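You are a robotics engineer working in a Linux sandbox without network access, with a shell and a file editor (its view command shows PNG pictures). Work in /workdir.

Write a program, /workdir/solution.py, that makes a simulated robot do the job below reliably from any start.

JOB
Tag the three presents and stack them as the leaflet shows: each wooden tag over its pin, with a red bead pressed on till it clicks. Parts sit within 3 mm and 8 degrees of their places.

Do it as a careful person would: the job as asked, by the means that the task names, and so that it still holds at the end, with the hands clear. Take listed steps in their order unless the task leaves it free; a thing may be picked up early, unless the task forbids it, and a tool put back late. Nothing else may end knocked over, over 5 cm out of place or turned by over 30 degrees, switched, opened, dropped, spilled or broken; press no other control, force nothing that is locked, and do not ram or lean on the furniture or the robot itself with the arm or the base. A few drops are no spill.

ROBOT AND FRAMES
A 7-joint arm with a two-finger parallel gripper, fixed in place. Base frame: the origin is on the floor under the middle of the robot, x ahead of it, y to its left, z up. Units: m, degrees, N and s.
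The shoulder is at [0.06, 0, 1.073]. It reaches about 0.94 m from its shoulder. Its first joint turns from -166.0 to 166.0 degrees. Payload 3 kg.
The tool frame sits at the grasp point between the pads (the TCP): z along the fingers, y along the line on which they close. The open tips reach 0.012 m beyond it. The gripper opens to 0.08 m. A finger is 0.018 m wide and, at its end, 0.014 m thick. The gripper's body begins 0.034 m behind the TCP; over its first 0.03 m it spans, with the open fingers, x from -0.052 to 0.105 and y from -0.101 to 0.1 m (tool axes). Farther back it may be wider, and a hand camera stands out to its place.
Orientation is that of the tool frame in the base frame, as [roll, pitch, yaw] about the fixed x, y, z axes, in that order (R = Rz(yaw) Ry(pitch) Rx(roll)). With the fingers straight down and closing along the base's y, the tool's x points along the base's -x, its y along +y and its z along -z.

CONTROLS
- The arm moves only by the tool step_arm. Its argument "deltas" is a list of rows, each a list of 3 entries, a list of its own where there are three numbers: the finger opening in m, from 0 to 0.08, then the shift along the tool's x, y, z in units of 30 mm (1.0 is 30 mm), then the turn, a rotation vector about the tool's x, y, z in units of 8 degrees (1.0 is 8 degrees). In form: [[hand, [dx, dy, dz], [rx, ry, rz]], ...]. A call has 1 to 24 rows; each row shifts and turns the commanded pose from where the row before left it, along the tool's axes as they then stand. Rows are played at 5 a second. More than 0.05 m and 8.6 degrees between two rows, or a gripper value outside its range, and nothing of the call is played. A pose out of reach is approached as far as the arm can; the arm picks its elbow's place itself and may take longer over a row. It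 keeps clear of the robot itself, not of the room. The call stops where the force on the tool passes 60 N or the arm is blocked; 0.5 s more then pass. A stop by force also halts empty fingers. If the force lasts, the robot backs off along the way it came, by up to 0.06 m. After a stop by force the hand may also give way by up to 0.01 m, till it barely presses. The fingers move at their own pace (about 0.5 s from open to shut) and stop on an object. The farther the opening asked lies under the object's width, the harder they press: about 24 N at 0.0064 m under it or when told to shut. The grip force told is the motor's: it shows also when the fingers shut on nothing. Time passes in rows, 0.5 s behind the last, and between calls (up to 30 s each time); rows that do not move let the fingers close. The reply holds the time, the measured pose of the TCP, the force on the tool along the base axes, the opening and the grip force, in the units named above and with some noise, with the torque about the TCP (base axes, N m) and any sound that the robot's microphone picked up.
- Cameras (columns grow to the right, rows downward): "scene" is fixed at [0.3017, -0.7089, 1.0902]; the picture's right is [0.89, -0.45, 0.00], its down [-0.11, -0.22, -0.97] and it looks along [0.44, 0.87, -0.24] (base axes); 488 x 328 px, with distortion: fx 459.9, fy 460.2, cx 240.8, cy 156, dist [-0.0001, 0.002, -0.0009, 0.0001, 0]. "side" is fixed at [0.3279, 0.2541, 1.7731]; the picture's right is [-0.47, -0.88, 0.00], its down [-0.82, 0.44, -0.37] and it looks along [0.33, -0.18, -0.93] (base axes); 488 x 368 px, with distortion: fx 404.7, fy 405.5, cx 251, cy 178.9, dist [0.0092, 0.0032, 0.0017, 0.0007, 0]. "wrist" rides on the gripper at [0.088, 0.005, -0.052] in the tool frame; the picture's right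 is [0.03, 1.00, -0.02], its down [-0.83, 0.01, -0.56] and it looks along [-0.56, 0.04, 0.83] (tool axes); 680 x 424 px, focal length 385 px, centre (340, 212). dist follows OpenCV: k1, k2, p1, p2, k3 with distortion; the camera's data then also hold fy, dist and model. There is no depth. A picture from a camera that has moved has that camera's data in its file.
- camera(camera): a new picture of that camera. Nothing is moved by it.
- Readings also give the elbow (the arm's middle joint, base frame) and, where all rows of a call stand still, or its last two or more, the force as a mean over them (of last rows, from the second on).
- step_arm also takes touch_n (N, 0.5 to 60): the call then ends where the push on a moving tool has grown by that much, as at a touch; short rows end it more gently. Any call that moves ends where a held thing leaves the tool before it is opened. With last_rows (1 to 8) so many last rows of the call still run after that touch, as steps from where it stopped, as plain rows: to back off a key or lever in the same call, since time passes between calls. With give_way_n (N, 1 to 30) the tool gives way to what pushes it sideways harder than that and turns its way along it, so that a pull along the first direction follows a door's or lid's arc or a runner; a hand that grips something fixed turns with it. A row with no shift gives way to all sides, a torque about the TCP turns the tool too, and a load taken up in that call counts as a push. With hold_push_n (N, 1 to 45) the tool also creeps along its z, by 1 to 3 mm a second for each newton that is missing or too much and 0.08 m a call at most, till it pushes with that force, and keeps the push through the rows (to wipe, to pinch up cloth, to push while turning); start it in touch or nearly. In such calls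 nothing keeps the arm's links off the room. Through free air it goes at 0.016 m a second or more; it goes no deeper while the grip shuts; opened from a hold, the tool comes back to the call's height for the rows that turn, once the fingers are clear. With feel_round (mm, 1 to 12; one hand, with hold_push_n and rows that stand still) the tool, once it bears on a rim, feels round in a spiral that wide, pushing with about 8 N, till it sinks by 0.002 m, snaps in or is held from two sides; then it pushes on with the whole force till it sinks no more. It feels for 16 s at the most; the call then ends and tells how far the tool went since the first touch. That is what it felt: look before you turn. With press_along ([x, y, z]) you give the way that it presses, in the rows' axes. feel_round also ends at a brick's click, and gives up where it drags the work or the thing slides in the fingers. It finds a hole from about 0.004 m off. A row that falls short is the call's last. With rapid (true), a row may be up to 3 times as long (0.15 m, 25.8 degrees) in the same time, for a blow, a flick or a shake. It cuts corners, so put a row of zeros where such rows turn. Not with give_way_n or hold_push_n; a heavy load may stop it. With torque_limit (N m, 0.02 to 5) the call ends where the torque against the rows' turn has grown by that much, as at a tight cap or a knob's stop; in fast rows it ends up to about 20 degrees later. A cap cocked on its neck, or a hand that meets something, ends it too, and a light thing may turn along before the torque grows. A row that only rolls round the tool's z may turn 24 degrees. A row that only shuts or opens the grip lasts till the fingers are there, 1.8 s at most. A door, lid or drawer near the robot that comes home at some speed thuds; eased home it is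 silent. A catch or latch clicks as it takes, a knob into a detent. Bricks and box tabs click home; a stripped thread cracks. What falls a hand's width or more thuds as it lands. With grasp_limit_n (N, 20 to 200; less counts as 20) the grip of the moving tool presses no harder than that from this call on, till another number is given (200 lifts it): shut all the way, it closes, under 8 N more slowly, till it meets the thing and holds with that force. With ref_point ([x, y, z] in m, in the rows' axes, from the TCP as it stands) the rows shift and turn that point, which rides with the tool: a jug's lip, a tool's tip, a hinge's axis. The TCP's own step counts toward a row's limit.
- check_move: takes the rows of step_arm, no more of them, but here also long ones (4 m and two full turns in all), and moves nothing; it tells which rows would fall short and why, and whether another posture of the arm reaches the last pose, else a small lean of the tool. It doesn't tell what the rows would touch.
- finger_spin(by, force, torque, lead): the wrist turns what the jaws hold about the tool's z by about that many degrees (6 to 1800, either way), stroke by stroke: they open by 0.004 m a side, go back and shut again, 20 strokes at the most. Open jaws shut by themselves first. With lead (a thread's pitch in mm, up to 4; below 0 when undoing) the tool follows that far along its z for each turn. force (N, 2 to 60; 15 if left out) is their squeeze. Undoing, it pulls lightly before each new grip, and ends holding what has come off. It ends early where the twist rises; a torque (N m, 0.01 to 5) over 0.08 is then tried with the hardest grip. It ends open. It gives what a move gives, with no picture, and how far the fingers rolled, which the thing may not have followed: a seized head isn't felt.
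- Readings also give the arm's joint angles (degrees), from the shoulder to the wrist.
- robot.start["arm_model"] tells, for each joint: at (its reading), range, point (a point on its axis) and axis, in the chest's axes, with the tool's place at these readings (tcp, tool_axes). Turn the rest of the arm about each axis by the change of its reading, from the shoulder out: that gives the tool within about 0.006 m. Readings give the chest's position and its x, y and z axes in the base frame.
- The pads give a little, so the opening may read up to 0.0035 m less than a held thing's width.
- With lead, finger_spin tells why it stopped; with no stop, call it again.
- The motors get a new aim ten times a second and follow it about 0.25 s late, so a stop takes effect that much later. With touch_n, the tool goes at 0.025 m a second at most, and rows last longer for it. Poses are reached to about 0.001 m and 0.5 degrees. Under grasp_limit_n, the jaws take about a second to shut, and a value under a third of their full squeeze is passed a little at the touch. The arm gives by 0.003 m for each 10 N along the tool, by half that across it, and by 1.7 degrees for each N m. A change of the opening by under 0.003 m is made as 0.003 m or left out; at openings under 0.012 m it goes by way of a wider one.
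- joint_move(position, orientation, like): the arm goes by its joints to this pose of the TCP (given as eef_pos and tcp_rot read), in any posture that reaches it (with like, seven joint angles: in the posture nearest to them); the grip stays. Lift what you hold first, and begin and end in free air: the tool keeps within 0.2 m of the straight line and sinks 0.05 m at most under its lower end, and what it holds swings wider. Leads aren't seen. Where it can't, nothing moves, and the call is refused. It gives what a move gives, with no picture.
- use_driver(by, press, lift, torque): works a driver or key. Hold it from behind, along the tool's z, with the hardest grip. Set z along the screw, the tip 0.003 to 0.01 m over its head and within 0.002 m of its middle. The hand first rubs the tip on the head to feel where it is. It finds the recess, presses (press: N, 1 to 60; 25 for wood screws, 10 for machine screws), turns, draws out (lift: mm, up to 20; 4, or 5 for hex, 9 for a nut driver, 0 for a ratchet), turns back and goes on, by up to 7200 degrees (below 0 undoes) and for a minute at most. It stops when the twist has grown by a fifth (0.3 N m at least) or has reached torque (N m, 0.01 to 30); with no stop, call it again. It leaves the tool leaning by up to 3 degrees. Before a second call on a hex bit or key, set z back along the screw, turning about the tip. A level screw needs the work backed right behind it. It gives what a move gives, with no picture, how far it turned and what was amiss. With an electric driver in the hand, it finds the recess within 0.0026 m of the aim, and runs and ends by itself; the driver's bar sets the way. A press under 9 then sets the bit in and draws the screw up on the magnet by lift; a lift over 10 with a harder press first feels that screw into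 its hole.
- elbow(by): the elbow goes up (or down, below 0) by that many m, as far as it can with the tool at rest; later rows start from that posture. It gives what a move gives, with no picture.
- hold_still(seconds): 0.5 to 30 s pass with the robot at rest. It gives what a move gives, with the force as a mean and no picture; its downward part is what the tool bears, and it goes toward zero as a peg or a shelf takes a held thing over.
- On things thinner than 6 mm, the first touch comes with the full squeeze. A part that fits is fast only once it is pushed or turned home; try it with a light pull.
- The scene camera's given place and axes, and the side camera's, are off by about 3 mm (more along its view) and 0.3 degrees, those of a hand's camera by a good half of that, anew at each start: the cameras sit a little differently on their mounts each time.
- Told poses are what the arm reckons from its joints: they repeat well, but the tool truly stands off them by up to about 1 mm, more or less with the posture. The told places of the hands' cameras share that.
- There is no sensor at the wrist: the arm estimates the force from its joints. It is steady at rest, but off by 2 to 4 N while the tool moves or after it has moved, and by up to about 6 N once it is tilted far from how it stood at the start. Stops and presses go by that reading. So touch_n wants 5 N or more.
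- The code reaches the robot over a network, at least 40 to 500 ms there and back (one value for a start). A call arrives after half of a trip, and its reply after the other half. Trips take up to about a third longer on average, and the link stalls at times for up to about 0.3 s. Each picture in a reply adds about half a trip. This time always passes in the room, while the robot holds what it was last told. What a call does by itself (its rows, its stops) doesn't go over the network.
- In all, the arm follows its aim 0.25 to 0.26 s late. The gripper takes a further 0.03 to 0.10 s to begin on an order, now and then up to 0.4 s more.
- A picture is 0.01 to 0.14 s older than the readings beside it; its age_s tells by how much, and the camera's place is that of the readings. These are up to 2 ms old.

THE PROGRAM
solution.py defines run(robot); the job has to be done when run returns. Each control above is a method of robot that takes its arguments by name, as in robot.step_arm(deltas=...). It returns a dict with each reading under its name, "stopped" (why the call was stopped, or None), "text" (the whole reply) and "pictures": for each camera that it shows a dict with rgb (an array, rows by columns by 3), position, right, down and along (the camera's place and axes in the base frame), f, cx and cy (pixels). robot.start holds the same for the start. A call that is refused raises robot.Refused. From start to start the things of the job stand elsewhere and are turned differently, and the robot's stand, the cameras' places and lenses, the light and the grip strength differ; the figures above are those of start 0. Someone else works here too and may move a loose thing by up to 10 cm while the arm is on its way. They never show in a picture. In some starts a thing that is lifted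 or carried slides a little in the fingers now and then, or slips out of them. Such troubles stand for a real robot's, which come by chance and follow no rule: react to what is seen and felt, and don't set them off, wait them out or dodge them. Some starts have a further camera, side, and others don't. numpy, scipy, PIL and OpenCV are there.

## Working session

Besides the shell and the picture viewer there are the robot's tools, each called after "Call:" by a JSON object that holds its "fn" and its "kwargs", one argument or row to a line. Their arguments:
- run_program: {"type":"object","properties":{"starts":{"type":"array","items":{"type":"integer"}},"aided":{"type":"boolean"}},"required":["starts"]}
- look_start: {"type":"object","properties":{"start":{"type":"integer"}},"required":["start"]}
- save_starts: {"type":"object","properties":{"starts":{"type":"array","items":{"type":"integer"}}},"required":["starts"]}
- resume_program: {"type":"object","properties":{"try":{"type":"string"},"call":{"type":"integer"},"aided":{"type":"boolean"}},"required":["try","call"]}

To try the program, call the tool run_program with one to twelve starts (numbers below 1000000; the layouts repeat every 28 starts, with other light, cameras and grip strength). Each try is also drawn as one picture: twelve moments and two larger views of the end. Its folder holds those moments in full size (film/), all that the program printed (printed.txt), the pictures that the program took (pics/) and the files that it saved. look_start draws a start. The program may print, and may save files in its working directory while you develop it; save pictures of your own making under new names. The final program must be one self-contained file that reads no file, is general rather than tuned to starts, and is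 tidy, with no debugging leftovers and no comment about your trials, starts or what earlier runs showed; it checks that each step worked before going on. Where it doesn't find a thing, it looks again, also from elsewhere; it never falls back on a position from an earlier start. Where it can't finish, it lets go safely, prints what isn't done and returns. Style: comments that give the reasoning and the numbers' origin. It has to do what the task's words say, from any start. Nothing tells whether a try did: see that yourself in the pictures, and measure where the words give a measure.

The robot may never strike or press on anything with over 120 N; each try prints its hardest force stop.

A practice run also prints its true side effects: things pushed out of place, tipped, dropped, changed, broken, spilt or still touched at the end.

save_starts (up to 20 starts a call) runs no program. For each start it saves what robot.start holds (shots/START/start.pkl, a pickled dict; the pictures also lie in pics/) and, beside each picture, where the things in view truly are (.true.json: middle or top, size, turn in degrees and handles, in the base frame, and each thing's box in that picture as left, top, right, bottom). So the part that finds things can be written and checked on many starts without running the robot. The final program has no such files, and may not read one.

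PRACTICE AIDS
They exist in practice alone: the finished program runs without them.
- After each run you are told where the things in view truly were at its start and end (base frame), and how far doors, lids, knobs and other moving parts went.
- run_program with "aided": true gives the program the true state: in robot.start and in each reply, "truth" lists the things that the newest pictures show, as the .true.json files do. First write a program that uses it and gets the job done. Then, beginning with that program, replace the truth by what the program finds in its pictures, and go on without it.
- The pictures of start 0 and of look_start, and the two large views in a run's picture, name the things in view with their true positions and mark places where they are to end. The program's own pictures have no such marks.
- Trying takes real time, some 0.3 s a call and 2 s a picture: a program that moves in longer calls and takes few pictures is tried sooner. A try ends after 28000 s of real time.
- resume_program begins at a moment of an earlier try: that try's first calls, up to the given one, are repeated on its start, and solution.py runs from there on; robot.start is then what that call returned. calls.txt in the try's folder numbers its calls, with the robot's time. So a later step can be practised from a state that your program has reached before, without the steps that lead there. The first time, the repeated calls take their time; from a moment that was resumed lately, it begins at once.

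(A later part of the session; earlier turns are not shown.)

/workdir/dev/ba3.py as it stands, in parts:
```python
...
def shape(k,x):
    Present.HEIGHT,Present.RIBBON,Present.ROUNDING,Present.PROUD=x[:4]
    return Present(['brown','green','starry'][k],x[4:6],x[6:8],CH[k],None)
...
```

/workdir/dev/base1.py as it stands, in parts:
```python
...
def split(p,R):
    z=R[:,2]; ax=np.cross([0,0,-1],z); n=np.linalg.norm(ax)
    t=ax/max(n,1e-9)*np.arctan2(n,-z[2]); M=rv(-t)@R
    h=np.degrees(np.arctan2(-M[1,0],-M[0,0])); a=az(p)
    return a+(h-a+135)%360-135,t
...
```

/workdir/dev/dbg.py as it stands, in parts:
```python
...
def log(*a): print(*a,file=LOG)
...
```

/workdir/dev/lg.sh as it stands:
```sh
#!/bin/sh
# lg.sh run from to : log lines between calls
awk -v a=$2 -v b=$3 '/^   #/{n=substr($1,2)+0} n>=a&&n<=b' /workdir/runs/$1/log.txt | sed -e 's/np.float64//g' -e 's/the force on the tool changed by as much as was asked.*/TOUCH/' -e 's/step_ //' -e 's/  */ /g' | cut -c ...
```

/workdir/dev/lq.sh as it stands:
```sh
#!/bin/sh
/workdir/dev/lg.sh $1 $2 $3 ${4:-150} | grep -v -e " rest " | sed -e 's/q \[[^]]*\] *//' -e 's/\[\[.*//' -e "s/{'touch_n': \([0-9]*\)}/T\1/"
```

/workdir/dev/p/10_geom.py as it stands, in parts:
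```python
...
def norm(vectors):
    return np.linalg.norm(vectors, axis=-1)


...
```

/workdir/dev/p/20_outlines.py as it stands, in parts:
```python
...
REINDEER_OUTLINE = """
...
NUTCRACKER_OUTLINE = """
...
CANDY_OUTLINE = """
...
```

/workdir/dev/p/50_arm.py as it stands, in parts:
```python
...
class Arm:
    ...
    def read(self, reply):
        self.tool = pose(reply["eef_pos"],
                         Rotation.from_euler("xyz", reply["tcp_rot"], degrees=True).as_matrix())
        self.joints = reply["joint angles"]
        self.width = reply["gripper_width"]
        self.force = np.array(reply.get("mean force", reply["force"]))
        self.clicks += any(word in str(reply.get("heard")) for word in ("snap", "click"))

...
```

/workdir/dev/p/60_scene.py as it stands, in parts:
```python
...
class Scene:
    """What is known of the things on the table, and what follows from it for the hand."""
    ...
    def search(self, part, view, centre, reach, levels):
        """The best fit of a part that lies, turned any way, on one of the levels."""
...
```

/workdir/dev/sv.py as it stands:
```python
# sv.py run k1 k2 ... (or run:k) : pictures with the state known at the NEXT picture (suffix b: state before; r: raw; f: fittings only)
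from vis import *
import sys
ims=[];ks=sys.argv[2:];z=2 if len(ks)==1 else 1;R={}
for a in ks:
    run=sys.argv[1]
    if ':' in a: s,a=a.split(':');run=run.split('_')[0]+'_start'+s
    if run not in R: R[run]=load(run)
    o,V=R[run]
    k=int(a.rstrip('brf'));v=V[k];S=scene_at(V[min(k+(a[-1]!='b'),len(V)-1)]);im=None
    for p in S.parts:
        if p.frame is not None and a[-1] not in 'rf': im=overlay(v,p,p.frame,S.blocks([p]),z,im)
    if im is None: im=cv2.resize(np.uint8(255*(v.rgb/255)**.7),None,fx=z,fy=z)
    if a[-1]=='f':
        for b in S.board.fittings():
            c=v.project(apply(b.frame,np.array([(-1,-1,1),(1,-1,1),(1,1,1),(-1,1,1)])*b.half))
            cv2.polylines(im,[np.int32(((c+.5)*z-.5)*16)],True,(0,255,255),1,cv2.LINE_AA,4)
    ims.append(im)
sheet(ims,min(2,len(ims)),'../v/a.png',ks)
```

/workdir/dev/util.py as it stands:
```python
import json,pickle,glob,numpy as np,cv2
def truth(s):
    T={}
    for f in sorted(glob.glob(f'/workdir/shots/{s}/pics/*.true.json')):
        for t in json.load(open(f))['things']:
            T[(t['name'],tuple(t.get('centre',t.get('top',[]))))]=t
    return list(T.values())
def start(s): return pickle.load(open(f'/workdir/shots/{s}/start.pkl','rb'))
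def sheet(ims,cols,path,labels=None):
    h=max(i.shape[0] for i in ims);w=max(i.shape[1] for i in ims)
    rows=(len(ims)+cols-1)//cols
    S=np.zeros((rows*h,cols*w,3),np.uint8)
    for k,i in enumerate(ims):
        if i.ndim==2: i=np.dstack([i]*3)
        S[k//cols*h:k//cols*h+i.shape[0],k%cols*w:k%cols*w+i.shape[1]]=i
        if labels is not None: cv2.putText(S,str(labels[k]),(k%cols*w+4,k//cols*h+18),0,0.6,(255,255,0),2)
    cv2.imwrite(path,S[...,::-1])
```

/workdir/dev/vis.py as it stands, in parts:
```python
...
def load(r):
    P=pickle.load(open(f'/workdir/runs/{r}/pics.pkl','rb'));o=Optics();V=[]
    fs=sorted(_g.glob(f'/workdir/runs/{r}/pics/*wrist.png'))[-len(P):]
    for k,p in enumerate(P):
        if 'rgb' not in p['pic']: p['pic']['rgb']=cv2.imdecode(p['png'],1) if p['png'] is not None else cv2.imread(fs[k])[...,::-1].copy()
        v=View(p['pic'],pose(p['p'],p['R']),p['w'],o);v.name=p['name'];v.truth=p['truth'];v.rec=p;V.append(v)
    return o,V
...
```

```bash
cd /workdir/dev && ./lg.sh 015_start21 11 21 | head -30; ./lq.sh 015_start2 130 160 | grep -v -e "TRUTH [rn]"; 
```

```text
 #11 22.7 n=18 [494.8 575.7 936.7] F [0.6, -1.0, 1.5] w 80.1 q [20, 49, 46, 80, -37, 67, -123] 
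 #12 pic 5
calibrated 0.923 [-0.45 1.11 2.02] [451. 557.5 796.2] yaw 170.7 tilt 0.1 [0.91 0.88 0.99 0.99 0.99 1. ]
 #13 30.7 n=20 [451.6 557.8 829.3] F [0.5, 0.9, -0.5] w 0.0 q [36, 43, 21, 95, -20, 46, 12] 
 #14 31.9 n=2 {'touch_n': 10} [451.7 558.2 820.6] F [0.5, 0.9, 1.3] w 0.0 q [37, 44, 21, 95, -20, 45, 12] 
 #15 34.9 n=15 {'touch_n': 6} [451.3 558.1 804.7] F [1.1, -0.3, -0.6] w 0.0 q [36, 46, 22, 94, -22, 44, 13] stopped in row 11: TOUCH
 #16 36.1 n=3 [451.5 557.2 834.4] F [0.6, -1.3, -0.6] w 0.0 q [35, 43, 23, 95, -21, 46, 12] 
touch -3.461
board [((0.8611111111111112), (739.0)), ((0.18055555555555555), (757.0)), ((0.08333333333333333), (709.0))] [464.6 555.4 751.1] yaw -37.4 tilt 0.0
 #17 37.4 n=1 [451.2 557.8 858.1] F [1.2, 1.2, -1.4] w 0.0 q [35, 41, 23, 95, -20, 48, 12] 
 #18 40.6 n=11 [ 260.7 582.4 1026.8] F [-0.49, 1.39, 0.02] w 80.1 q [38, 17, 36, 107, -12, 60, 7] 
 #19 pic 6
 TRUTH big brown present (0.413, 0.611, 0.777) 170.0 0
 TRUTH reindeer tag (0.748, 0.424, 0.76) 137.0 0
 TRUTH nutcracker tag (0.683, 0.462, 0.76) 135.0 0
 TRUTH candy cane tag (0.633, 0.505, 0.76) 133.0 0
 #20 44.3 n=14 [ 555.8 349.2 1026.5] F [-0.19, -0.13, -0.07] w 80.1 q [16, 13, 20, 109, -5, 59, 3] 
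 #21 pic 7
green present fit 0.97 342.0 [210.5 640.4 790.6] yaw 130.2 tilt 0.7 True [[204, 201, 195], [77, 99, 86]]
starry present fit 0.925 330.0 [199.8 844.4 788.1] yaw 72.7 tilt 5.4 True [[76, 93, 84], [235, 235, 241]]
starry present fit 0.603 318.0 [221.4 838.8 789.2] yaw -104.4 tilt 3.1 True [[78, 93, 85], [236, 236, 242]]
reindeer tag fit 0.946 488.0 [740.5 414.8 759.1] yaw 137.4 tilt 0.4 True [[238, 224, 205], [143, 133, 122]]
reindeer tag fit 0.521 488.0 [738.9 513.2 672.5] yaw -43.5 tilt 16.2 False [[168, 172, 178], [161, 169, 178]]
nutcracker tag fit 0.571 22.0 [153.7 905.8 747.7] yaw -1.7 tilt 1.9 False [[134, 130, 126], [118, 115, 112]]
nutcracker tag fit 0.868 557.0 [656.7 436.9 759. ] yaw 135.1 tilt 0.6 True [[238, 222, 198], [143, 128, 113]]
nutcracker tag fit 0.7 557.0 [706.7 487.1 762.4] yaw -45.1 tilt 3.3 True [[221, 205, 183], [171, 164, 158]]
nutcracker tag fit 0.608 557.0 [707.1 487.3 758.6] yaw -44.7 tilt 0.9 True [[227, 210, 185], [157, 155, 149]]
nutcracker tag fit 0.724 557.0 [712.3 493.4 754.7] yaw -43.7 tilt 5.2 True [[227, 210, 187], [192, 181, 169]]
candy cane tag fit 0.667 4.0 [156.3 648.4 750.8] yaw 29.6 tilt 0.0 False None
candy cane tag fit 0.95 548.0 [609.6 484.7 760. ] yaw 132.8 tilt 0.7 True [[231, 211, 189], [147, 138, 127]]
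 #130 218.7 n=6 [317. 405. 953.] F [-0.06, -0.1, -0.22] w 79.8 
 #131 pic 37
green present fit 1.0 198.0 [319.2 406.6 841.4] yaw -171.9 tilt 0.1 True 
nutcracker tag fit 0.997 551.0 [324.7 366. 843.4] yaw -172.0 tilt 0.2 True 
VERIFY nutcracker tag True [0.65 0. 0.05]
 #132 221.6 n=9 [480.1 462.8 894.6] F [0.5, -0.8, -0.2] w 79.8 
 #133 pic 38
candy cane tag fit 0.989 548.0 [482.5 439.6 768.2] yaw 178.8 tilt 0.3 True 
grasp candy cane tag (0.0, 'sides', array([ -2.32, -31.98, 6.13]), array([ 0., -0., 0.]), (40.85185508451494))
 #134 223.7 n=4 [485.9 472.1 833.7] F [1.3, -1.6, 0.0] w 51.7 
 #135 225.8 n=2 T10 [485.7 472.2 804.4] F [0.1, -0.9, -0.5] w 51.7 
 #136 pic 39
candy cane tag fit 0.98 548.0 [482.4 439.6 767.5] yaw 178.8 tilt 0.1 True 
 #137 227.2 n=2 [485.3 471.4 803.3] F [1.5, -1.0, -1.0] w 51.7 
 #138 229.5 n=8 T8 [485.1 471.9 773.6] F [0.7, -1.4, -0.2] w 51.7 
 #139 230.7 n=2 [485. 472. 773.7] F [0.81, -1.36, -0.17] w 29.2 
 #140 231.8 n=2 [485. 472. 793.5] F [1.3, -2.6, -1.4] w 29.2 
 #141 pic 40
 TRUTH candy cane tag (0.483, 0.47, 0.786) 180.0 0
candy cane tag fit 0.944 439.0 [482.7 439.4 787.4] yaw -179.9 tilt 0.2 True 
hold change [-0.9 0.6 -0. ] yaw 1.7 tilt 0.1
 #142 232.9 n=1 [484.9 471.6 824.5] F [-0.2, -0.6, -0.6] w 29.2 
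 #143 235.8 n=11 [241. 394.2 874.1] F [1.0, -1.0, -0.6] w 29.2 
 #144 236.9 n=2 T10 [241.5 394.4 869.9] F [1.3, -1.1, -1.0] w 29.2 
 #145 pic 41
 TRUTH candy cane tag (0.24, 0.393, 0.862) -168.0 0
candy cane tag fit 0.6 412.0 [243.8 361.3 864.9] yaw -171.0 tilt 0.9 True 
candy cane tag fit 0.6 412.0 [243.8 361.3 864.9] yaw -171.0 tilt 0.9 True 
candy cane tag fit 0.911 426.0 [246. 363.1 864. ] yaw -168.0 tilt 0.3 True 
hold change [-2.4 -1. 0.3] yaw 4.0 tilt 0.1
starry present fit 0.985 173.0 [237.4 396.5 841.4] yaw -172.1 tilt 0.1 True 
 #146 238.8 n=2 [239.6 394. 864.5] F [0.9, -0.7, -0.4] w 29.2 
 #147 240.9 n=7 T6 [239.7 394. 854.4] F [0.9, 0.0, -0.3] w 29.2 
 #148 pic 42
 TRUTH candy cane tag (0.238, 0.393, 0.846) -172.0 0
candy cane tag fit 0.952 411.0 [241.8 362.5 847.9] yaw -171.8 tilt 0.2 True 
hold change [ 0.3 0. -0.4] yaw -0.1 tilt 0.1
threaded None [0.35 3.46 0.36]
 #149 242.4 n=2 [239.7 393.9 854.5] F [0.91, 0.04, -0.25] w 38.0 
 #150 243.7 n=3 [239.4 393.9 884.3] F [0.9, -2.1, 0.1] w 38.0 
 #151 244.6 n=1 [239.8 394.4 919.5] F [0.1, -0.4, -0.7] w 38.0 
 #152 246.4 n=5 [234.7 396.3 954.2] F [1.15, -0.74, -0.21] w 80.0 
 #153 pic 43
 TRUTH starry present (0.233, 0.396, 0.825) -175.0 0
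 TRUTH candy cane tag (0.208, 0.393, 0.946) -174.0 0
starry present fit 0.99 188.0 [233.3 396.1 841.4] yaw -175.0 tilt 0.1 True 
candy cane tag fit 0.173 541.0 [243.9 360.9 849.1] yaw -169.1 tilt 7.3 False 
candy cane tag fit 0.173 541.0 [243.9 360.9 849.1] yaw -169.1 tilt 7.3 False 
VERIFY candy cane tag False [5.45 3.46 3.14]
SETBACK the candy cane tag doesn't sit right on the starry present
 #154 248.4 n=2 [234.6 396.5 974.6] F [0.4, -0.3, -1.8] w 80.0 
 #155 249.8 n=4 [234.8 386.4 971.9] F [0.6, -0.8, 0.5] w 80.0 
 #156 pic 44
 TRUTH candy cane tag (0.209, 0.381, 0.964) -169.0 0
candy cane tag fit 0.182 540.0 [244.1 360.3 850.1] yaw -169.2 tilt 7.8 False 
candy cane tag fit 0.182 540.0 [244.1 360.3 850.1] yaw -169.2 tilt 7.8 False 
 #157 253.1 n=8 [ 207.3 337.8 1019.4] F [1.0, -0.23, 0.0] w 80.0 
 #158 pic 45
 TRUTH candy cane tag (0.182, 0.347, 1.011) 159.0 0
 #159 259.4 n=15 [ 292.7 360.8 1019.3] F [0.37, -0.8, -1.16] w 80.0 
 #160 pic 46
 TRUTH candy cane tag (0.283, 0.336, 1.011) -111.0 0
```

```bash
cd /workdir/dev && python3 sv.py 015_start2 40r 41r 42r 43r 46r 21:49
```

```text
(no output)
```

View /workdir/v/a.png

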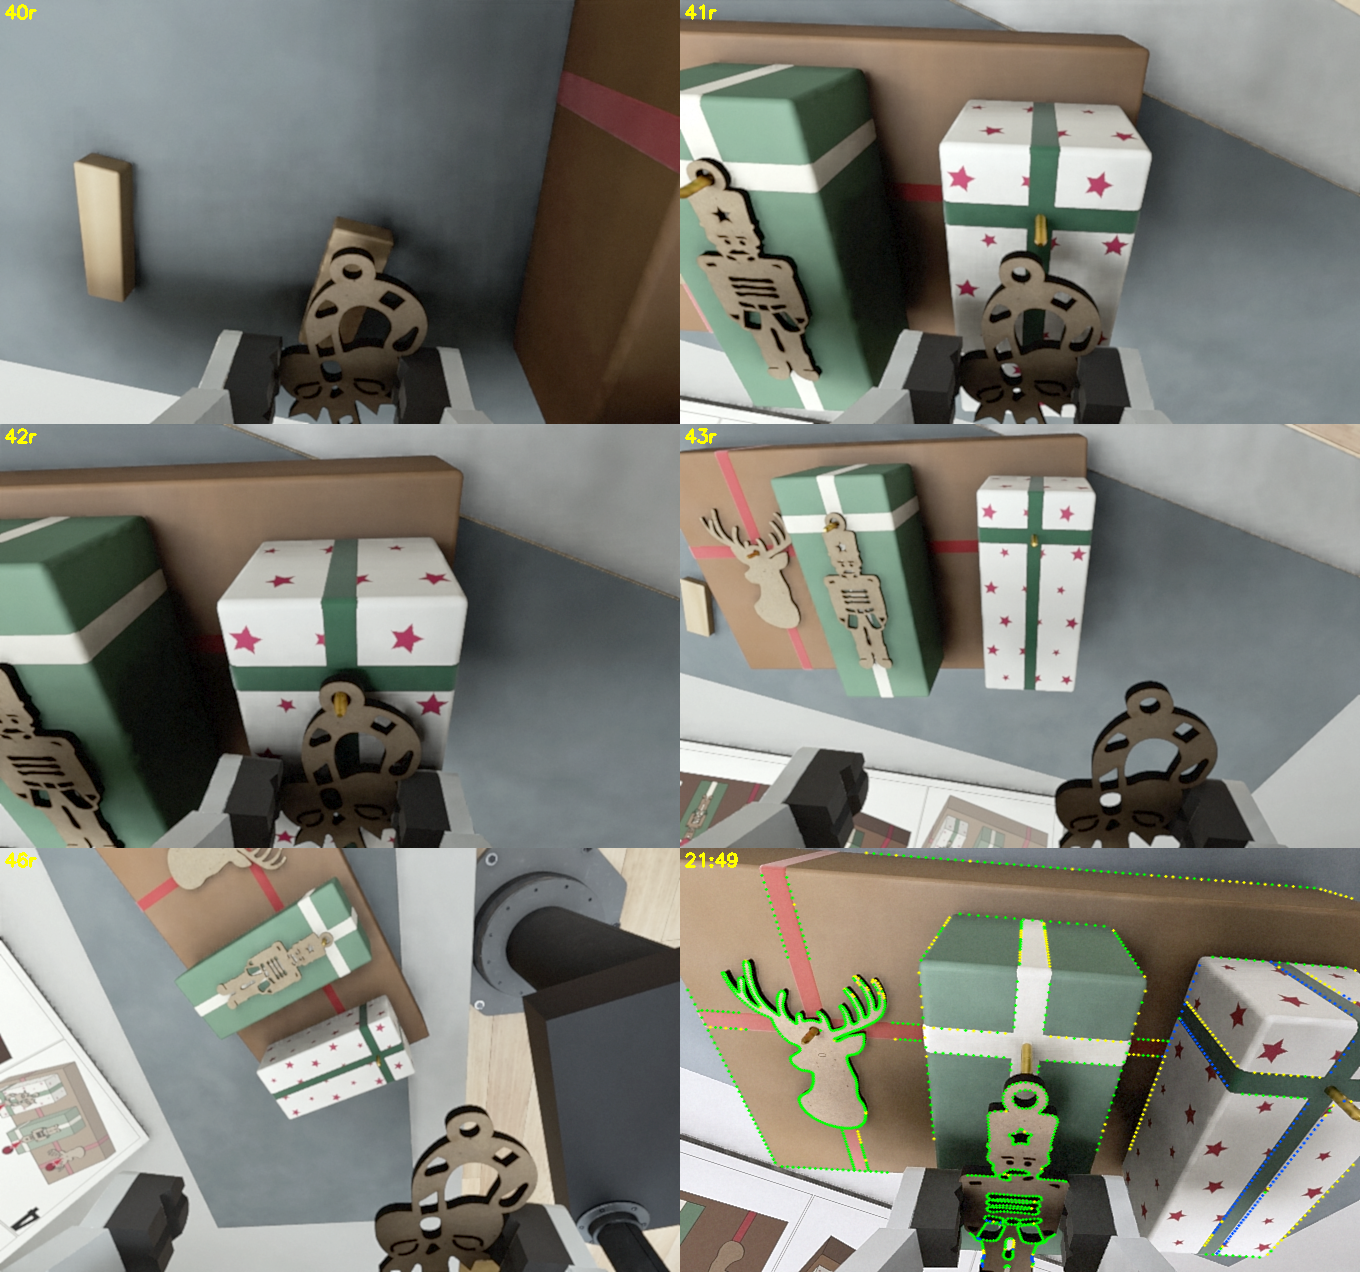

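```bash
cd /workdir/dev && python3 -c "
from vis import *
o,V=load('015_start2')
def crop(k,x0,x1,y0=310,z=5): return cv2.resize(np.uint8(255*(V[k].rgb[y0:,x0:x1]/255)**.45),None,fx=z,fy=z,interpolation=cv2.INTER_CUBIC)
sheet([crop(40,220,480),crop(42,220,480),crop(46,350,610),crop(38,350,610),crop(46,50,310),crop(39,150,410)],2,'../v/a.png',[40,42,46,38,46,39])"
```

```text
(no output)
```

View /workdir/v/a.png

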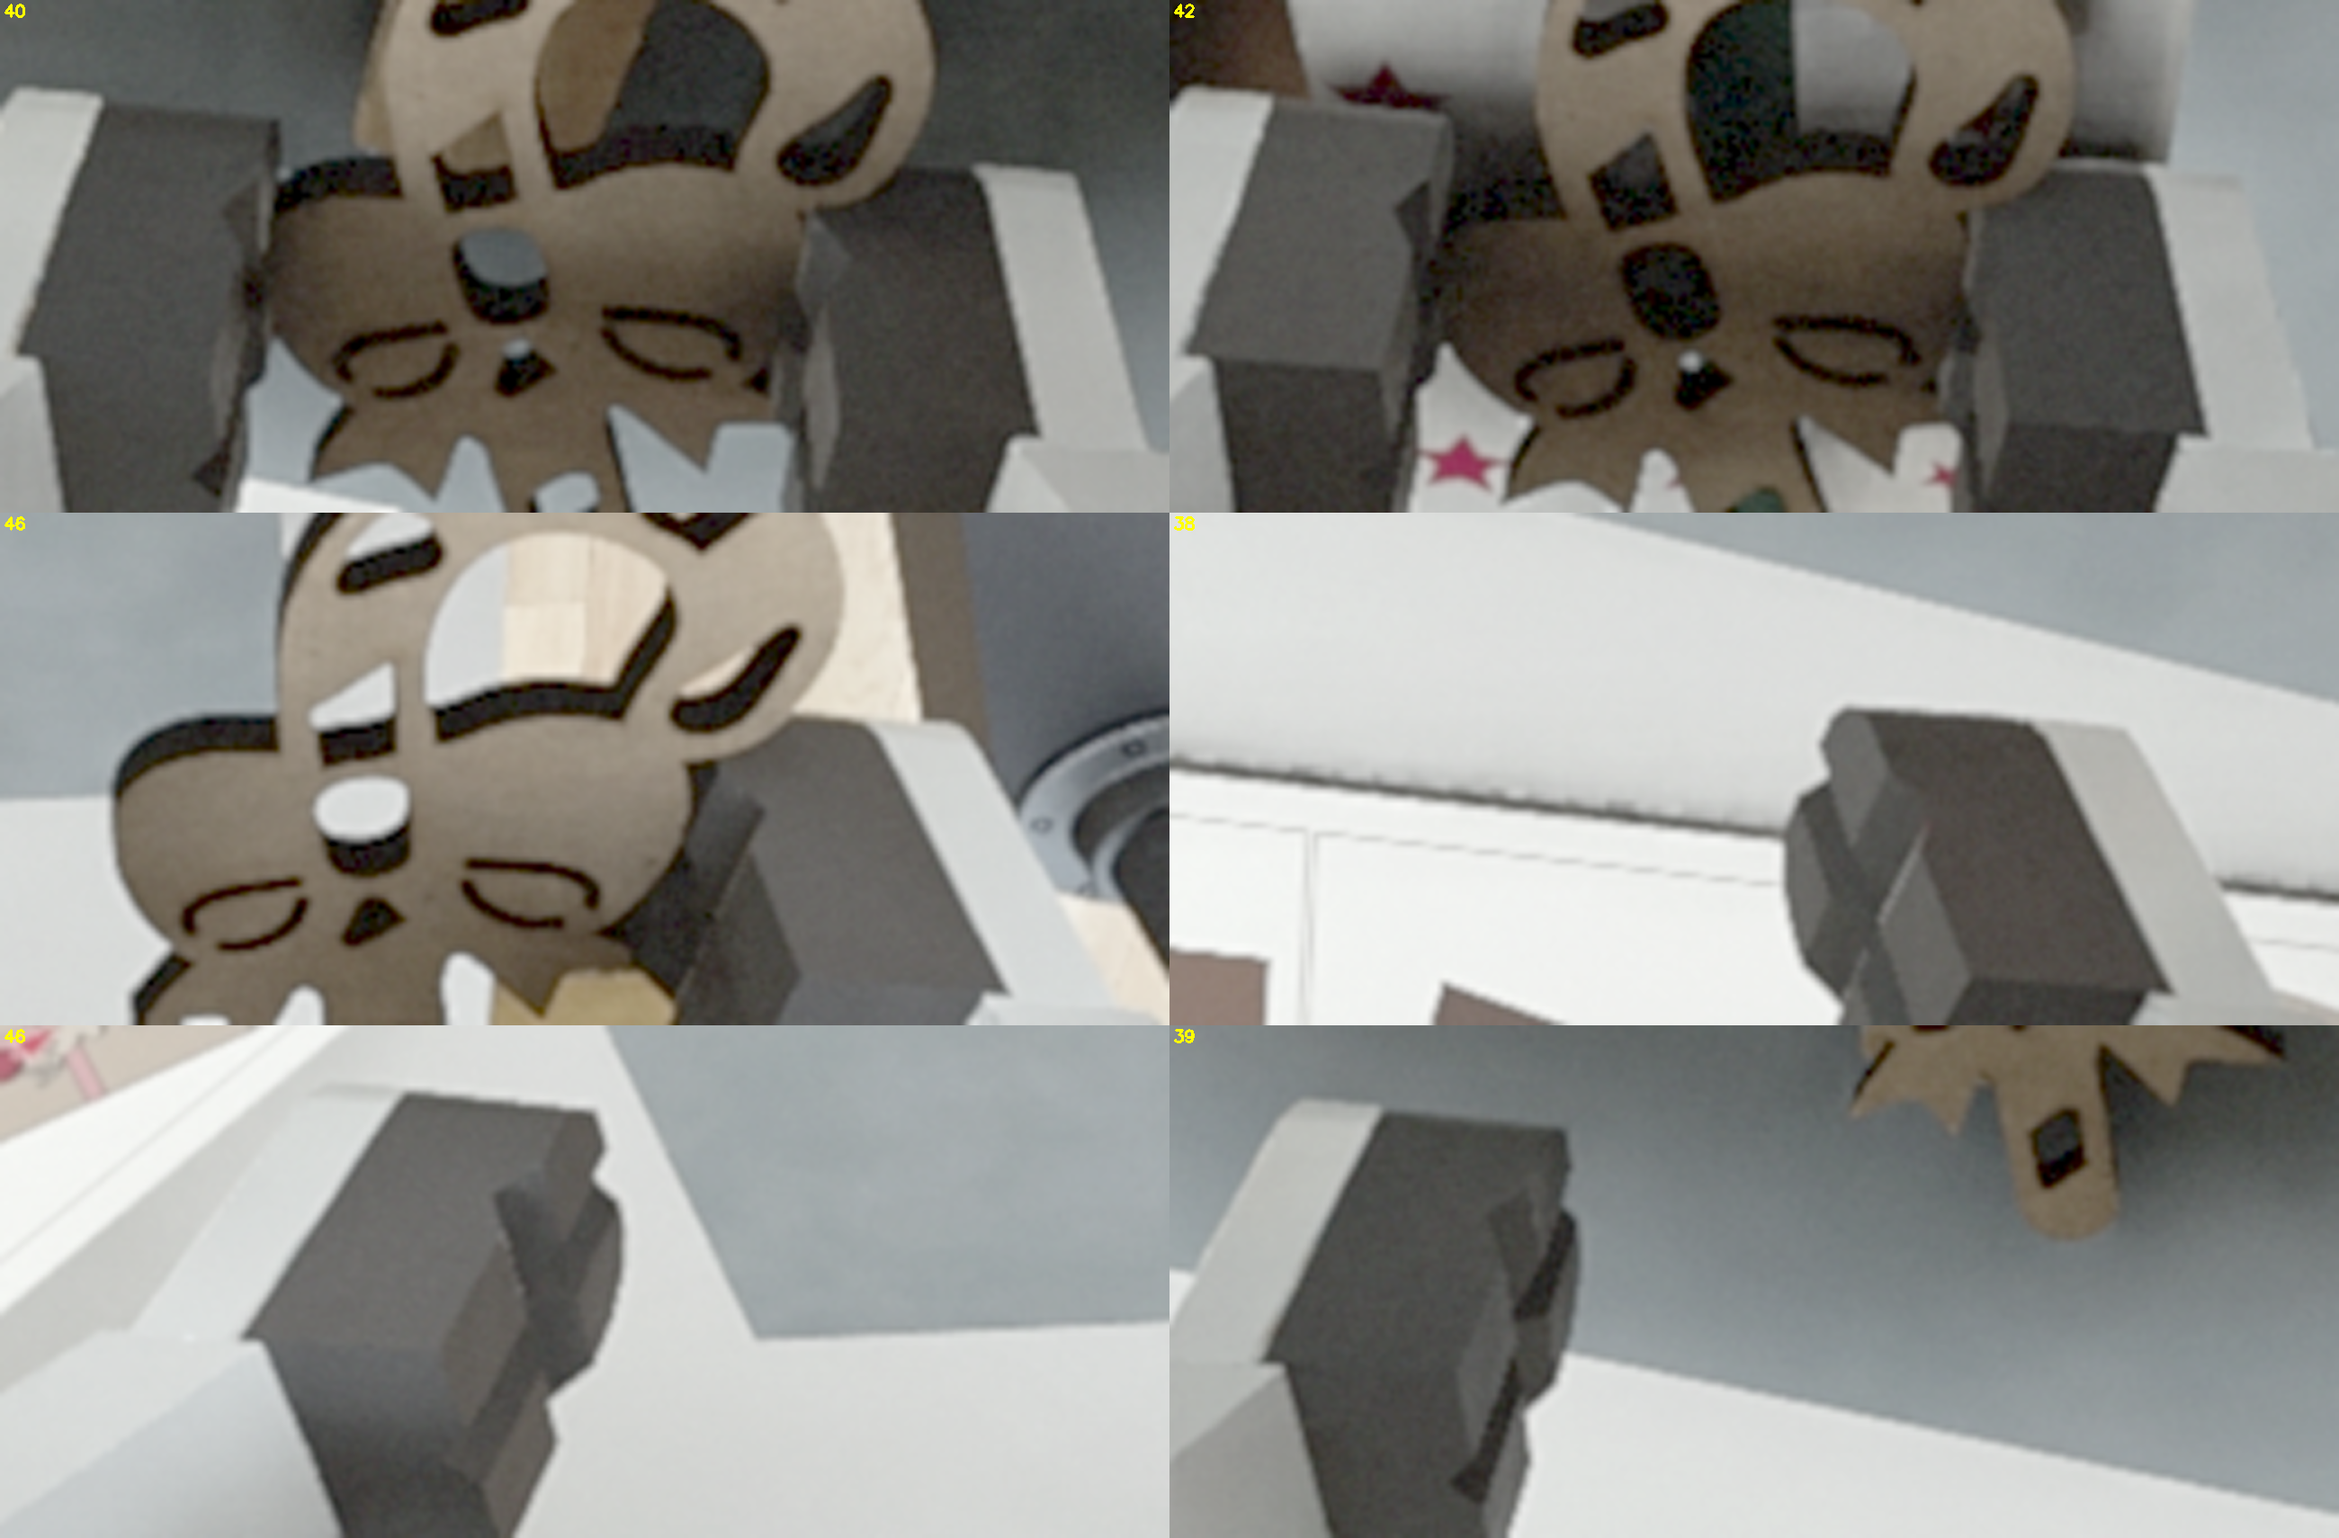

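```bash
cd /workdir/dev && python3 -c "
from vis import *
S=Scene();ims=[]
for t,O in zip(S.tags,(REINDEER_OUTLINE,NUTCRACKER_OUTLINE,CANDY_OUTLINE)):
    im=np.full((1000,600,3),255,np.uint8);k=8
    P=lambda p:np.int32(np.asarray(p)*(k,-k)+(300,250))
    for y in range(-90,31,10): cv2.line(im,tuple(P((-37,y))),tuple(P((37,y))),(220,220,220),1);cv2.putText(im,str(y),tuple(P((-37,y))),0,.5,(0,0,0))
    for x in range(-30,31,10): cv2.line(im,tuple(P((x,-90))),tuple(P((x,30))),(220,220,220),1)
    loops=[np.array(l.split(),float).reshape(-1,2)/10 for l in O.split(';')]
    m=np.zeros(im.shape[:2],np.uint8);cv2.fillPoly(m,[P(l) for l in loops],1);im[m>0]=(200,160,110)
    c=np.argwhere(m).mean(0)[::-1];cv2.circle(im,tuple(np.int32(c)),5,(255,0,0),-1);print((c-(300,250))/(k,-k))
    for s in(-1,1): cv2.rectangle(im,tuple(P(t.handle[:2]+(s*t.width/2,-9.4))),tuple(P(t.handle[:2]+(s*(t.width/2+14),9.4))),(0,0,255),1)
    ims.append(im)
sheet(ims,3,'../v/a.png')"; grep -h -A1 "TRUTH.*tag\|step_ n=2  " ../runs/01[45]*/log.txt >/dev/null; python3 - <<'EOF'
import glob,re
for f in sorted(glob.glob('/workdir/runs/01[45]*/log.txt')):
    L=open(f).read().splitlines();out=[];name=None
    for l in L:
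        if l.startswith('calibrated'): s=float(l.split()[1])
        if l.startswith('grasp'): name=l.split()[1] if 'tag' in l else None
        m=re.search(r' w ([\d.]+)',l)
        if m: w=float(m.group(1))
        if l.startswith('hold change') and name: out.append(f"{name[:4]} {w/s:.1f} {l.split('yaw')[1].split()[0]}");name=None
    print(f[14:-8],s,' | '.join(out))
EOF
```

```text
[ -0.06 -18.07]
[ -0.2  -41.64]
[ -0.16 -32.6 ]
014_start0 0.934 rein 27.8 1.0 | nutc 27.3 -0.0 | cand 31.9 2.7
014_start7 0.968 rein 26.9 0.6 | nutc 26.9 -0.0 | cand 31.2 2.1
014_start8 0.946 
015_start1 0.966 rein 27.8 0.3 | nutc 27.3 0.1 | cand 31.8 4.5
015_start15 0.994 rein 27.8 -0.2 | nutc 27.2 -0.5 | cand 31.7 4.1
015_start17 0.938 rein 27.9 1.2 | nutc 27.5 -0.9 | cand 31.9 -1.9
015_start2 0.927 rein 27.4 1.7 | nutc 26.8 -0.2 | cand 31.5 1.7
015_start20 0.942 rein 27.7 3.1 | nutc 27.3 -0.1
015_start21 0.923 rein 27.6 -1.0 | nutc 27.3 -0.4 | nutc 27.3 0.2 | cand 31.9 1.8
015_start25 0.959 rein 27.6 0.3 | nutc 27.1 -0.4 | cand 31.5 4.0
015_start3 0.937 rein 27.5 3.0 | rein 26.9 0.7 | nutc 26.7 -0.6
015_start4 0.926 rein 27.5 7.9 | nutc 26.8 -0.1
015_start5 0.928 rein 27.2 1.1 | rein 27.0 1.7 | rein 27.2 -0.2 | rein 27.2 -0.2 | nutc 26.8 -0.5 | cand 31.2 -1.2 | cand 30.9 1.5
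015_start6 0.957 rein 25.9 -0.4 | rein 27.1 -0.5 | nutc 27.1 -0.3
015_start8 0.946 rein 27.7 -0.0 | rein 27.5 0.6 | nutc 27.0 -1.1
```

View /workdir/v/a.png

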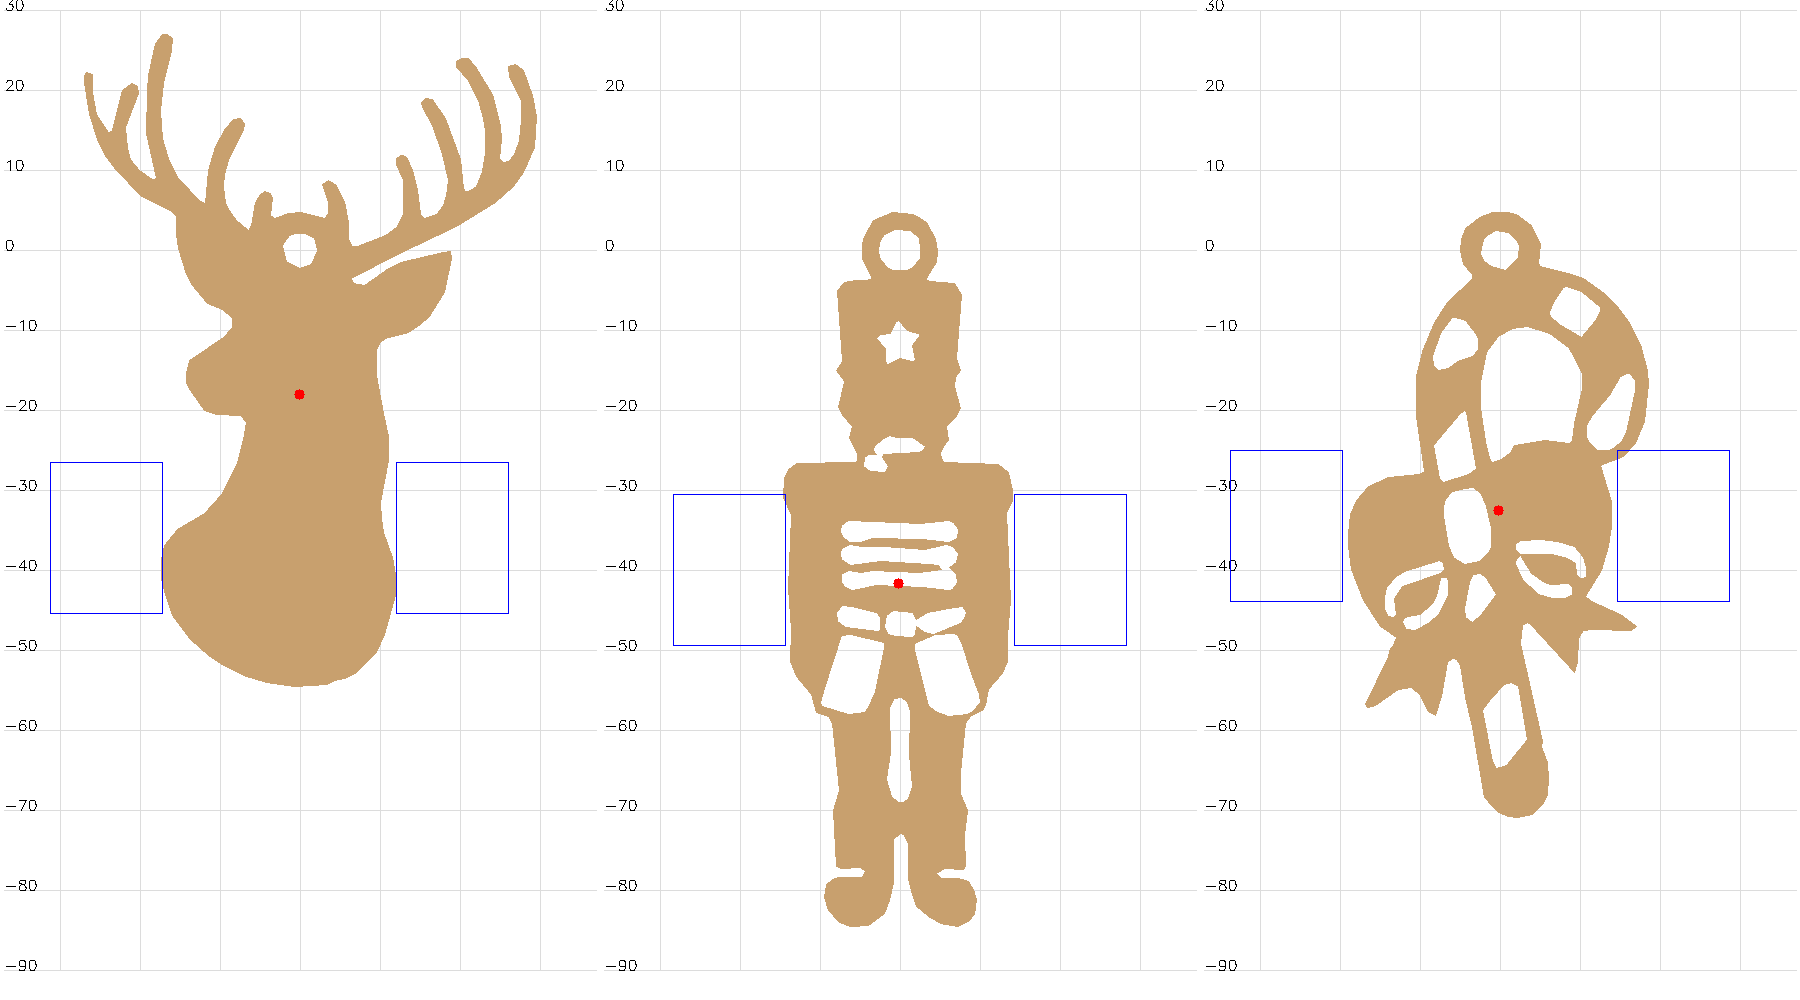

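```bash
cd /workdir/dev && cat > slides.py <<'EOF'
import glob,re,sys,numpy as np
for f in sorted(glob.glob(f'/workdir/runs/{sys.argv[1]}*/log.txt')):
    L=open(f).read().splitlines();out=[];name=None;n=0
    for l in L:
        m=re.match(r'\s+#(\d+) ',l)
        if m: n=m.group(1)
        if l.startswith('grasp'): name=l.split()[1];first=True
        if 'left the tool' in l: out.append(f'#{n} {name} LEFT')
        if l.startswith('hold change'):
            v=[float(x) for x in re.findall(r'-?\d+\.?\d*',l)]
            if np.linalg.norm(v[:3])>(3.5 if first else 1.6) or (name!='red' and (v[4]>2.5 or (not first and abs(v[3])>1.5))): out.append(f"#{n} {name}{'*'*first} {v}")
            first=False
    if out: print(f[14:-8],' | '.join(out))
EOF
python3 slides.py '01[345]'; ./lq.sh 015_start15 160 185 | grep -v -e "TRUTH [nc]"; ./lq.sh 015_start17 180 198 | grep -v -e "TRUTH [nc]"
```

```text
013_start8 #36 green* [-0.3, -17.6, -0.4, 0.1, 0.2] | #57 green* [-0.2, -15.4, 0.6, 0.0, 0.6] | #77 green* [0.0, -15.4, 0.4, -0.0, 0.2] | #93 green* [-1.1, -15.4, -0.3, -0.0, 0.2] | #112 green* [-0.1, -15.4, -1.2, -0.0, 0.2] | #141 green* [-0.3, -15.4, -0.2, 0.0, 0.2]
014_start7 #118 candy* [-1.4, 0.2, 0.4, 2.1, 6.4]
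015_start1 #154 nutcracker* [0.4, 0.4, 6.7, 0.1, 3.2] | #167 nutcracker [0.2, -1.4, 1.5, -0.9, 4.1] | #191 candy* [-2.6, 0.5, 5.5, 4.5, 1.8]
015_start15 #30 green* [1.4, -0.2, -0.2, 5.1, 12.3] | #116 nutcracker* [0.5, -0.6, -0.5, -0.5, 6.2] | #161 red [-8.6, -4.4, -3.8, -24.0, 0.0] | #163 red [-8.5, -15.0, -10.9, 0.0, 0.0] | #167 red [-2.0, -2.3, -1.3, 0.0, 0.0]
015_start17 #95 reindeer* [-0.2, -2.5, 2.4, 1.2, 3.0] | #98 reindeer [-0.1, 1.2, 1.8, -0.4, 1.0] | #110 reindeer [0.2, 1.6, 2.3, -0.6, 2.2] | #180 red [-8.3, -16.1, -15.0, -24.0, 0.0] | #182 red [-0.2, -15.6, -12.9, -24.0, 0.0] | #184 red [0.9, -1.7, -0.7, 0.0, 0.0]
015_start2 #101 reindeer [0.4, -3.3, 0.9, -0.9, 1.2] | #121 nutcracker [0.2, -0.7, -5.3, -0.5, 4.3] | #145 candy [-2.4, -1.0, 0.3, 4.0, 0.1]
015_start20 #97 reindeer* [-2.0, 0.1, -0.7, 3.1, 6.0]
015_start3 #75 reindeer* [-1.4, -8.4, 1.0, 3.0, 2.7] | #86 reindeer [3.2, 2.0, 0.7, -5.9, 0.7]
015_start4 #52 starry* [1.0, -0.0, 0.6, 3.0, 14.1] | #88 reindeer* [-5.1, -1.1, 2.4, 7.9, 3.8] | #91 reindeer [0.0, 2.1, 2.0, 0.5, 1.6] | #94 reindeer [-0.2, 1.3, 1.9, 0.8, 1.6]
015_start5 #73 reindeer [1.3, -0.3, -3.0, -2.2, 3.8] | #101 reindeer LEFT | #161 reindeer [-0.8, -2.1, -2.8, -0.2, 3.7] | #299 red [-2.6, -1.3, -1.2, 0.0, 0.0] | #330 red [0.7, -2.2, -0.5, 0.0, 0.0]
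015_start6 #79 reindeer* [-0.2, 0.0, -0.7, -0.4, 5.5]
015_start8 #56 starry LEFT | #140 nutcracker* [0.3, -0.2, -0.2, -1.1, 6.3]
 #160 260.1 n=12 [545. 559.3 832.4] F [0.0, -0.1, -0.2] w 16.0 
 #161 pic 42
 TRUTH red bead (0.545, 0.559, 0.827) -165.0 0
red bead fit 0.667 35.0 [545.4 558.1 826.2] yaw -128.0 tilt 0.1 True 
red bead fit 0.667 35.0 [545.4 558.1 826.2] yaw -128.0 tilt 0.1 True 
red bead fit 0.762 40.0 [547.1 556.7 822.6] yaw -152.0 tilt 0.1 True 
red bead fit 0.696 36.0 [547.4 569.1 822. ] yaw -152.0 tilt 0.1 True 
hold change [-8.6 -4.4 -3.8] yaw -24.0 tilt 0.0
brown present fit 1.0 125.0 [517.4 485.2 793.1] yaw -98.1 tilt 0.0 True 
 #162 262.7 n=7 [548. 549.5 835.7] F [-0.94, 0.15, 0.23] w 16.0 
 #163 pic 43
 TRUTH red bead (0.548, 0.55, 0.83) -141.0 0
red bead fit 1.0 44.0 [539.6 575.5 814.5] yaw -128.1 tilt 0.3 True 
hold change [ -8.5 -15. -10.9] yaw 0.0 tilt 0.0
brown present fit 1.0 129.0 [516.7 485.2 793.3] yaw -98.3 tilt 0.2 True 
 #164 264.0 n=1 [547.5 548.9 858.1] F [-0.6, -0.3, -0.4] w 16.0 
 #165 265.1 n=2 [553.9 533.5 858.7] F [-0.7, -1.2, -0.4] w 16.0 
 #166 266.5 n=2 T10 [553.7 533.6 845.5] F [-0.5, -2.1, 0.5] w 16.0 
 #167 pic 44
 TRUTH red bead (0.553, 0.534, 0.84) -141.0 0
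red bead fit 0.923 46.0 [544.7 562.4 822.7] yaw -128.1 tilt 0.3 True 
hold change [-2. -2.3 -1.3] yaw 0.0 tilt 0.0
brown present fit 1.0 135.0 [517. 485.5 792.7] yaw -98.1 tilt 0.2 True 
 #168 268.0 n=2 [554.8 530.7 837.3] F [-0.9, -1.6, 0.3] w 16.0 
 #169 270.3 n=8 T5 [554.6 530.9 827.8] F [-0.9, -1.8, 0.1] w 16.0 
bead down 0 0 [-0.04 0.05 2.05]
 #170 271.4 n=2 [554.6 530.9 827.9] F [-0.92, -1.84, 0.1] w 25.0 
 #171 272.7 n=3 [554.9 530.7 858.4] F [0.0, -1.1, -0.8] w 25.0 
 #172 273.6 n=1 [554.3 530. 885.6] F [0.3, -1.0, -1.4] w 25.0 
 #173 275.7 n=5 [542.8 558.9 913.8] F [-0.08, -1.15, 0.06] w 79.7 
 #174 pic 45
 TRUTH red bead (0.555, 0.531, 0.804) -141.0 0
brown present fit 0.99 209.0 [516.9 485. 792.3] yaw -98.1 tilt 0.5 True 
red bead fit 0.133 60.0 [548.7 556.6 817.4] yaw -128.1 tilt 0.2 False 
red bead fit 0.133 60.0 [548.7 556.6 817.4] yaw -128.1 tilt 0.2 False 
VERIFY red bead False [ 0.5 2.36 30.08]
SETBACK the red bead doesn't sit right on the brown present
 #175 277.2 n=2 [542.9 558.5 933.8] F [0.0, -0.9, -0.6] w 79.7 
 #176 279.6 n=7 [541.7 550.3 931.2] F [0.1, -0.9, -1.0] w 79.7 
 #177 pic 46
red bead fit 0.179 60.0 [548.6 551. 824.2] yaw -128.1 tilt 0.2 False 
red bead fit 0.179 60.0 [548.6 551. 824.2] yaw -128.1 tilt 0.2 False 
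red bead fit 0.533 60.0 [551. 546.2 815.7] yaw -152.1 tilt 0.2 False 
 #178 282.4 n=8 [ 495.4 506.6 1008. ] F [0.14, -1.02, 0.14] w 79.7 
 #179 pic 47
red bead fit 0.75 60.0 [556.8 531.4 800.6] yaw -130.9 tilt 0.0 True 
 #180 285.0 n=6 [547.9 524.8 926.5] F [-0.5, -0.7, -0.2] w 79.7 
 #181 pic 48
red bead fit 0.719 60.0 [555.9 530.9 802.1] yaw -130.9 tilt 0.0 True 
red bead fit 0.719 60.0 [555.9 530.9 802.1] yaw -130.9 tilt 0.0 True 
red bead fit 0.75 60.0 [555.9 530.9 802.1] yaw -154.9 tilt 0.0 True 
grasp red bead (0.0, 'sides', array([0. , 0. , 6.84]), array([ 0., -0., 0.]), (32.118671917224106))
 #182 287.4 n=5 [554.9 532.1 862.6] F [0.4, -0.2, -0.1] w 38.1 
 #183 289.2 n=2 T10 [555.5 531.4 840. ] F [0.7, -0.7, 0.4] w 38.1 
 #184 pic 49
red bead fit 1.0 12.0 [554.9 529.1 804.8] yaw -130.9 tilt 0.0 True None
red bead fit 1.0 12.0 [554.9 529.1 804.8] yaw -130.9 tilt 0.0 True None
SETBACK the red bead isn't where it was
 #185 290.7 n=2 [554.8 531.3 859.7] F [-0.1, -0.8, -1.2] w 38.1 
 #180 pic 46
 TRUTH red bead (0.602, 0.557, 0.815) -38.0 1
red bead fit 0.8 29.0 [603.1 554.9 817.4] yaw -134.0 tilt 0.1 True 
red bead fit 0.8 29.0 [603.1 554.9 817.4] yaw -134.0 tilt 0.1 True 
red bead fit 0.971 44.0 [596.4 574.9 800. ] yaw -158.0 tilt 0.1 True 
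hold change [ -8.3 -16.1 -15. ] yaw -24.0 tilt 0.0
brown present fit 1.0 130.0 [539.6 518.1 784.7] yaw -134.2 tilt 0.1 True 
 #181 286.8 n=7 [615.2 545.5 837.2] F [-0.62, 1.47, 0.32] w 15.4 
 #182 pic 47
 TRUTH red bead (0.615, 0.545, 0.83) -14.0 1
red bead fit 0.583 46.0 [601.3 560.8 813.4] yaw -134.1 tilt 0.0 True 
red bead fit 0.583 46.0 [601.3 560.8 813.4] yaw -134.1 tilt 0.0 True 
red bead fit 0.767 53.0 [592. 570. 802.5] yaw -158.1 tilt 0.0 True 
red bead fit 0.529 31.0 [598.5 559.7 818.5] yaw -158.1 tilt 0.0 True 
red bead fit 0.692 35.0 [600.4 530.1 812. ] yaw -158.1 tilt 0.0 True 
hold change [ -0.2 -15.6 -12.9] yaw -24.0 tilt 0.0
brown present fit 0.923 216.0 [539.6 517.8 784.6] yaw -134.2 tilt 0.4 True 
 #183 289.5 n=7 [633.7 545.2 849.4] F [-2.2, 1.21, 1.32] w 15.4 
 #184 pic 48
 TRUTH red bead (0.633, 0.545, 0.843) 10.0 1
red bead fit 0.9 52.0 [600.8 558.9 814. ] yaw -134.5 tilt 0.1 True 
hold change [ 0.9 -1.7 -0.7] yaw 0.0 tilt 0.0
brown present fit 0.926 233.0 [539.5 518.1 783.8] yaw -134.3 tilt 0.5 True 
 #185 291.0 n=2 [635.8 545.3 841.7] F [-1.5, 1.6, 1.5] w 15.4 
 #186 293.5 n=9 T5 [635.7 545.1 830.6] F [-0.2, 1.7, 1.3] w 15.4 
bead down 0 0 [0.01 0.07 1.16]
 #187 294.9 n=2 [635.7 545.1 830.7] F [-0.24, 1.67, 1.25] w 24.6 
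 #188 296.1 n=3 [635.7 545. 861.2] F [-1.2, 1.5, 0.5] w 24.6 
 #189 297.1 n=1 [635.8 545. 882.6] F [-0.5, 0.4, -1.0] w 24.6 
 #190 299.2 n=5 [608. 558.5 904.4] F [-0.43, 0.94, -0.58] w 79.8 
 #191 pic 49
 TRUTH red bead (0.63, 0.544, 0.792) 25.0 68
brown present fit 0.955 283.0 [539.7 517.6 784.1] yaw -134.3 tilt 0.2 True 
red bead fit 0.143 60.0 [605.7 553. 809.1] yaw -134.0 tilt 0.1 False 
red bead fit 0.143 60.0 [605.7 553. 809.1] yaw -134.0 tilt 0.1 False 
VERIFY red bead False [0.26 1.28 0.27]
SETBACK the red bead doesn't sit right on the brown present
 #192 300.8 n=2 [607.8 558.5 923.8] F [0.5, 1.0, -1.3] w 79.8 
 #193 304.7 n=14 [601.6 544. 922.2] F [0.6, 2.4, -0.5] w 79.8 
 #194 pic 50
red bead fit 0.156 60.0 [607. 542.7 820. ] yaw -134.0 tilt 0.1 False 
red bead fit 0.156 60.0 [607. 542.7 820. ] yaw -134.0 tilt 0.1 False 
 #195 307.5 n=8 [ 554.3 498.1 1002.7] F [1.09, 1.94, 0.63] w 79.8 
 #196 pic 51
red bead fit 0.625 60.0 [631.7 544.9 791.3] yaw -134.2 tilt 0.0 True 
red bead fit 0.625 60.0 [787.2 664.4 791.3] yaw -134.2 tilt 0.0 False 
 #197 310.3 n=7 [622.9 532.3 917. ] F [-1.7, 2.0, 0.9] w 79.8 
 #198 pic 52
red bead fit 0.906 60.0 [631.5 545.3 790.7] yaw -134.2 tilt 0.0 True 
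grasp red bead None
SETBACK the red bead can't be gripped where it lies
```

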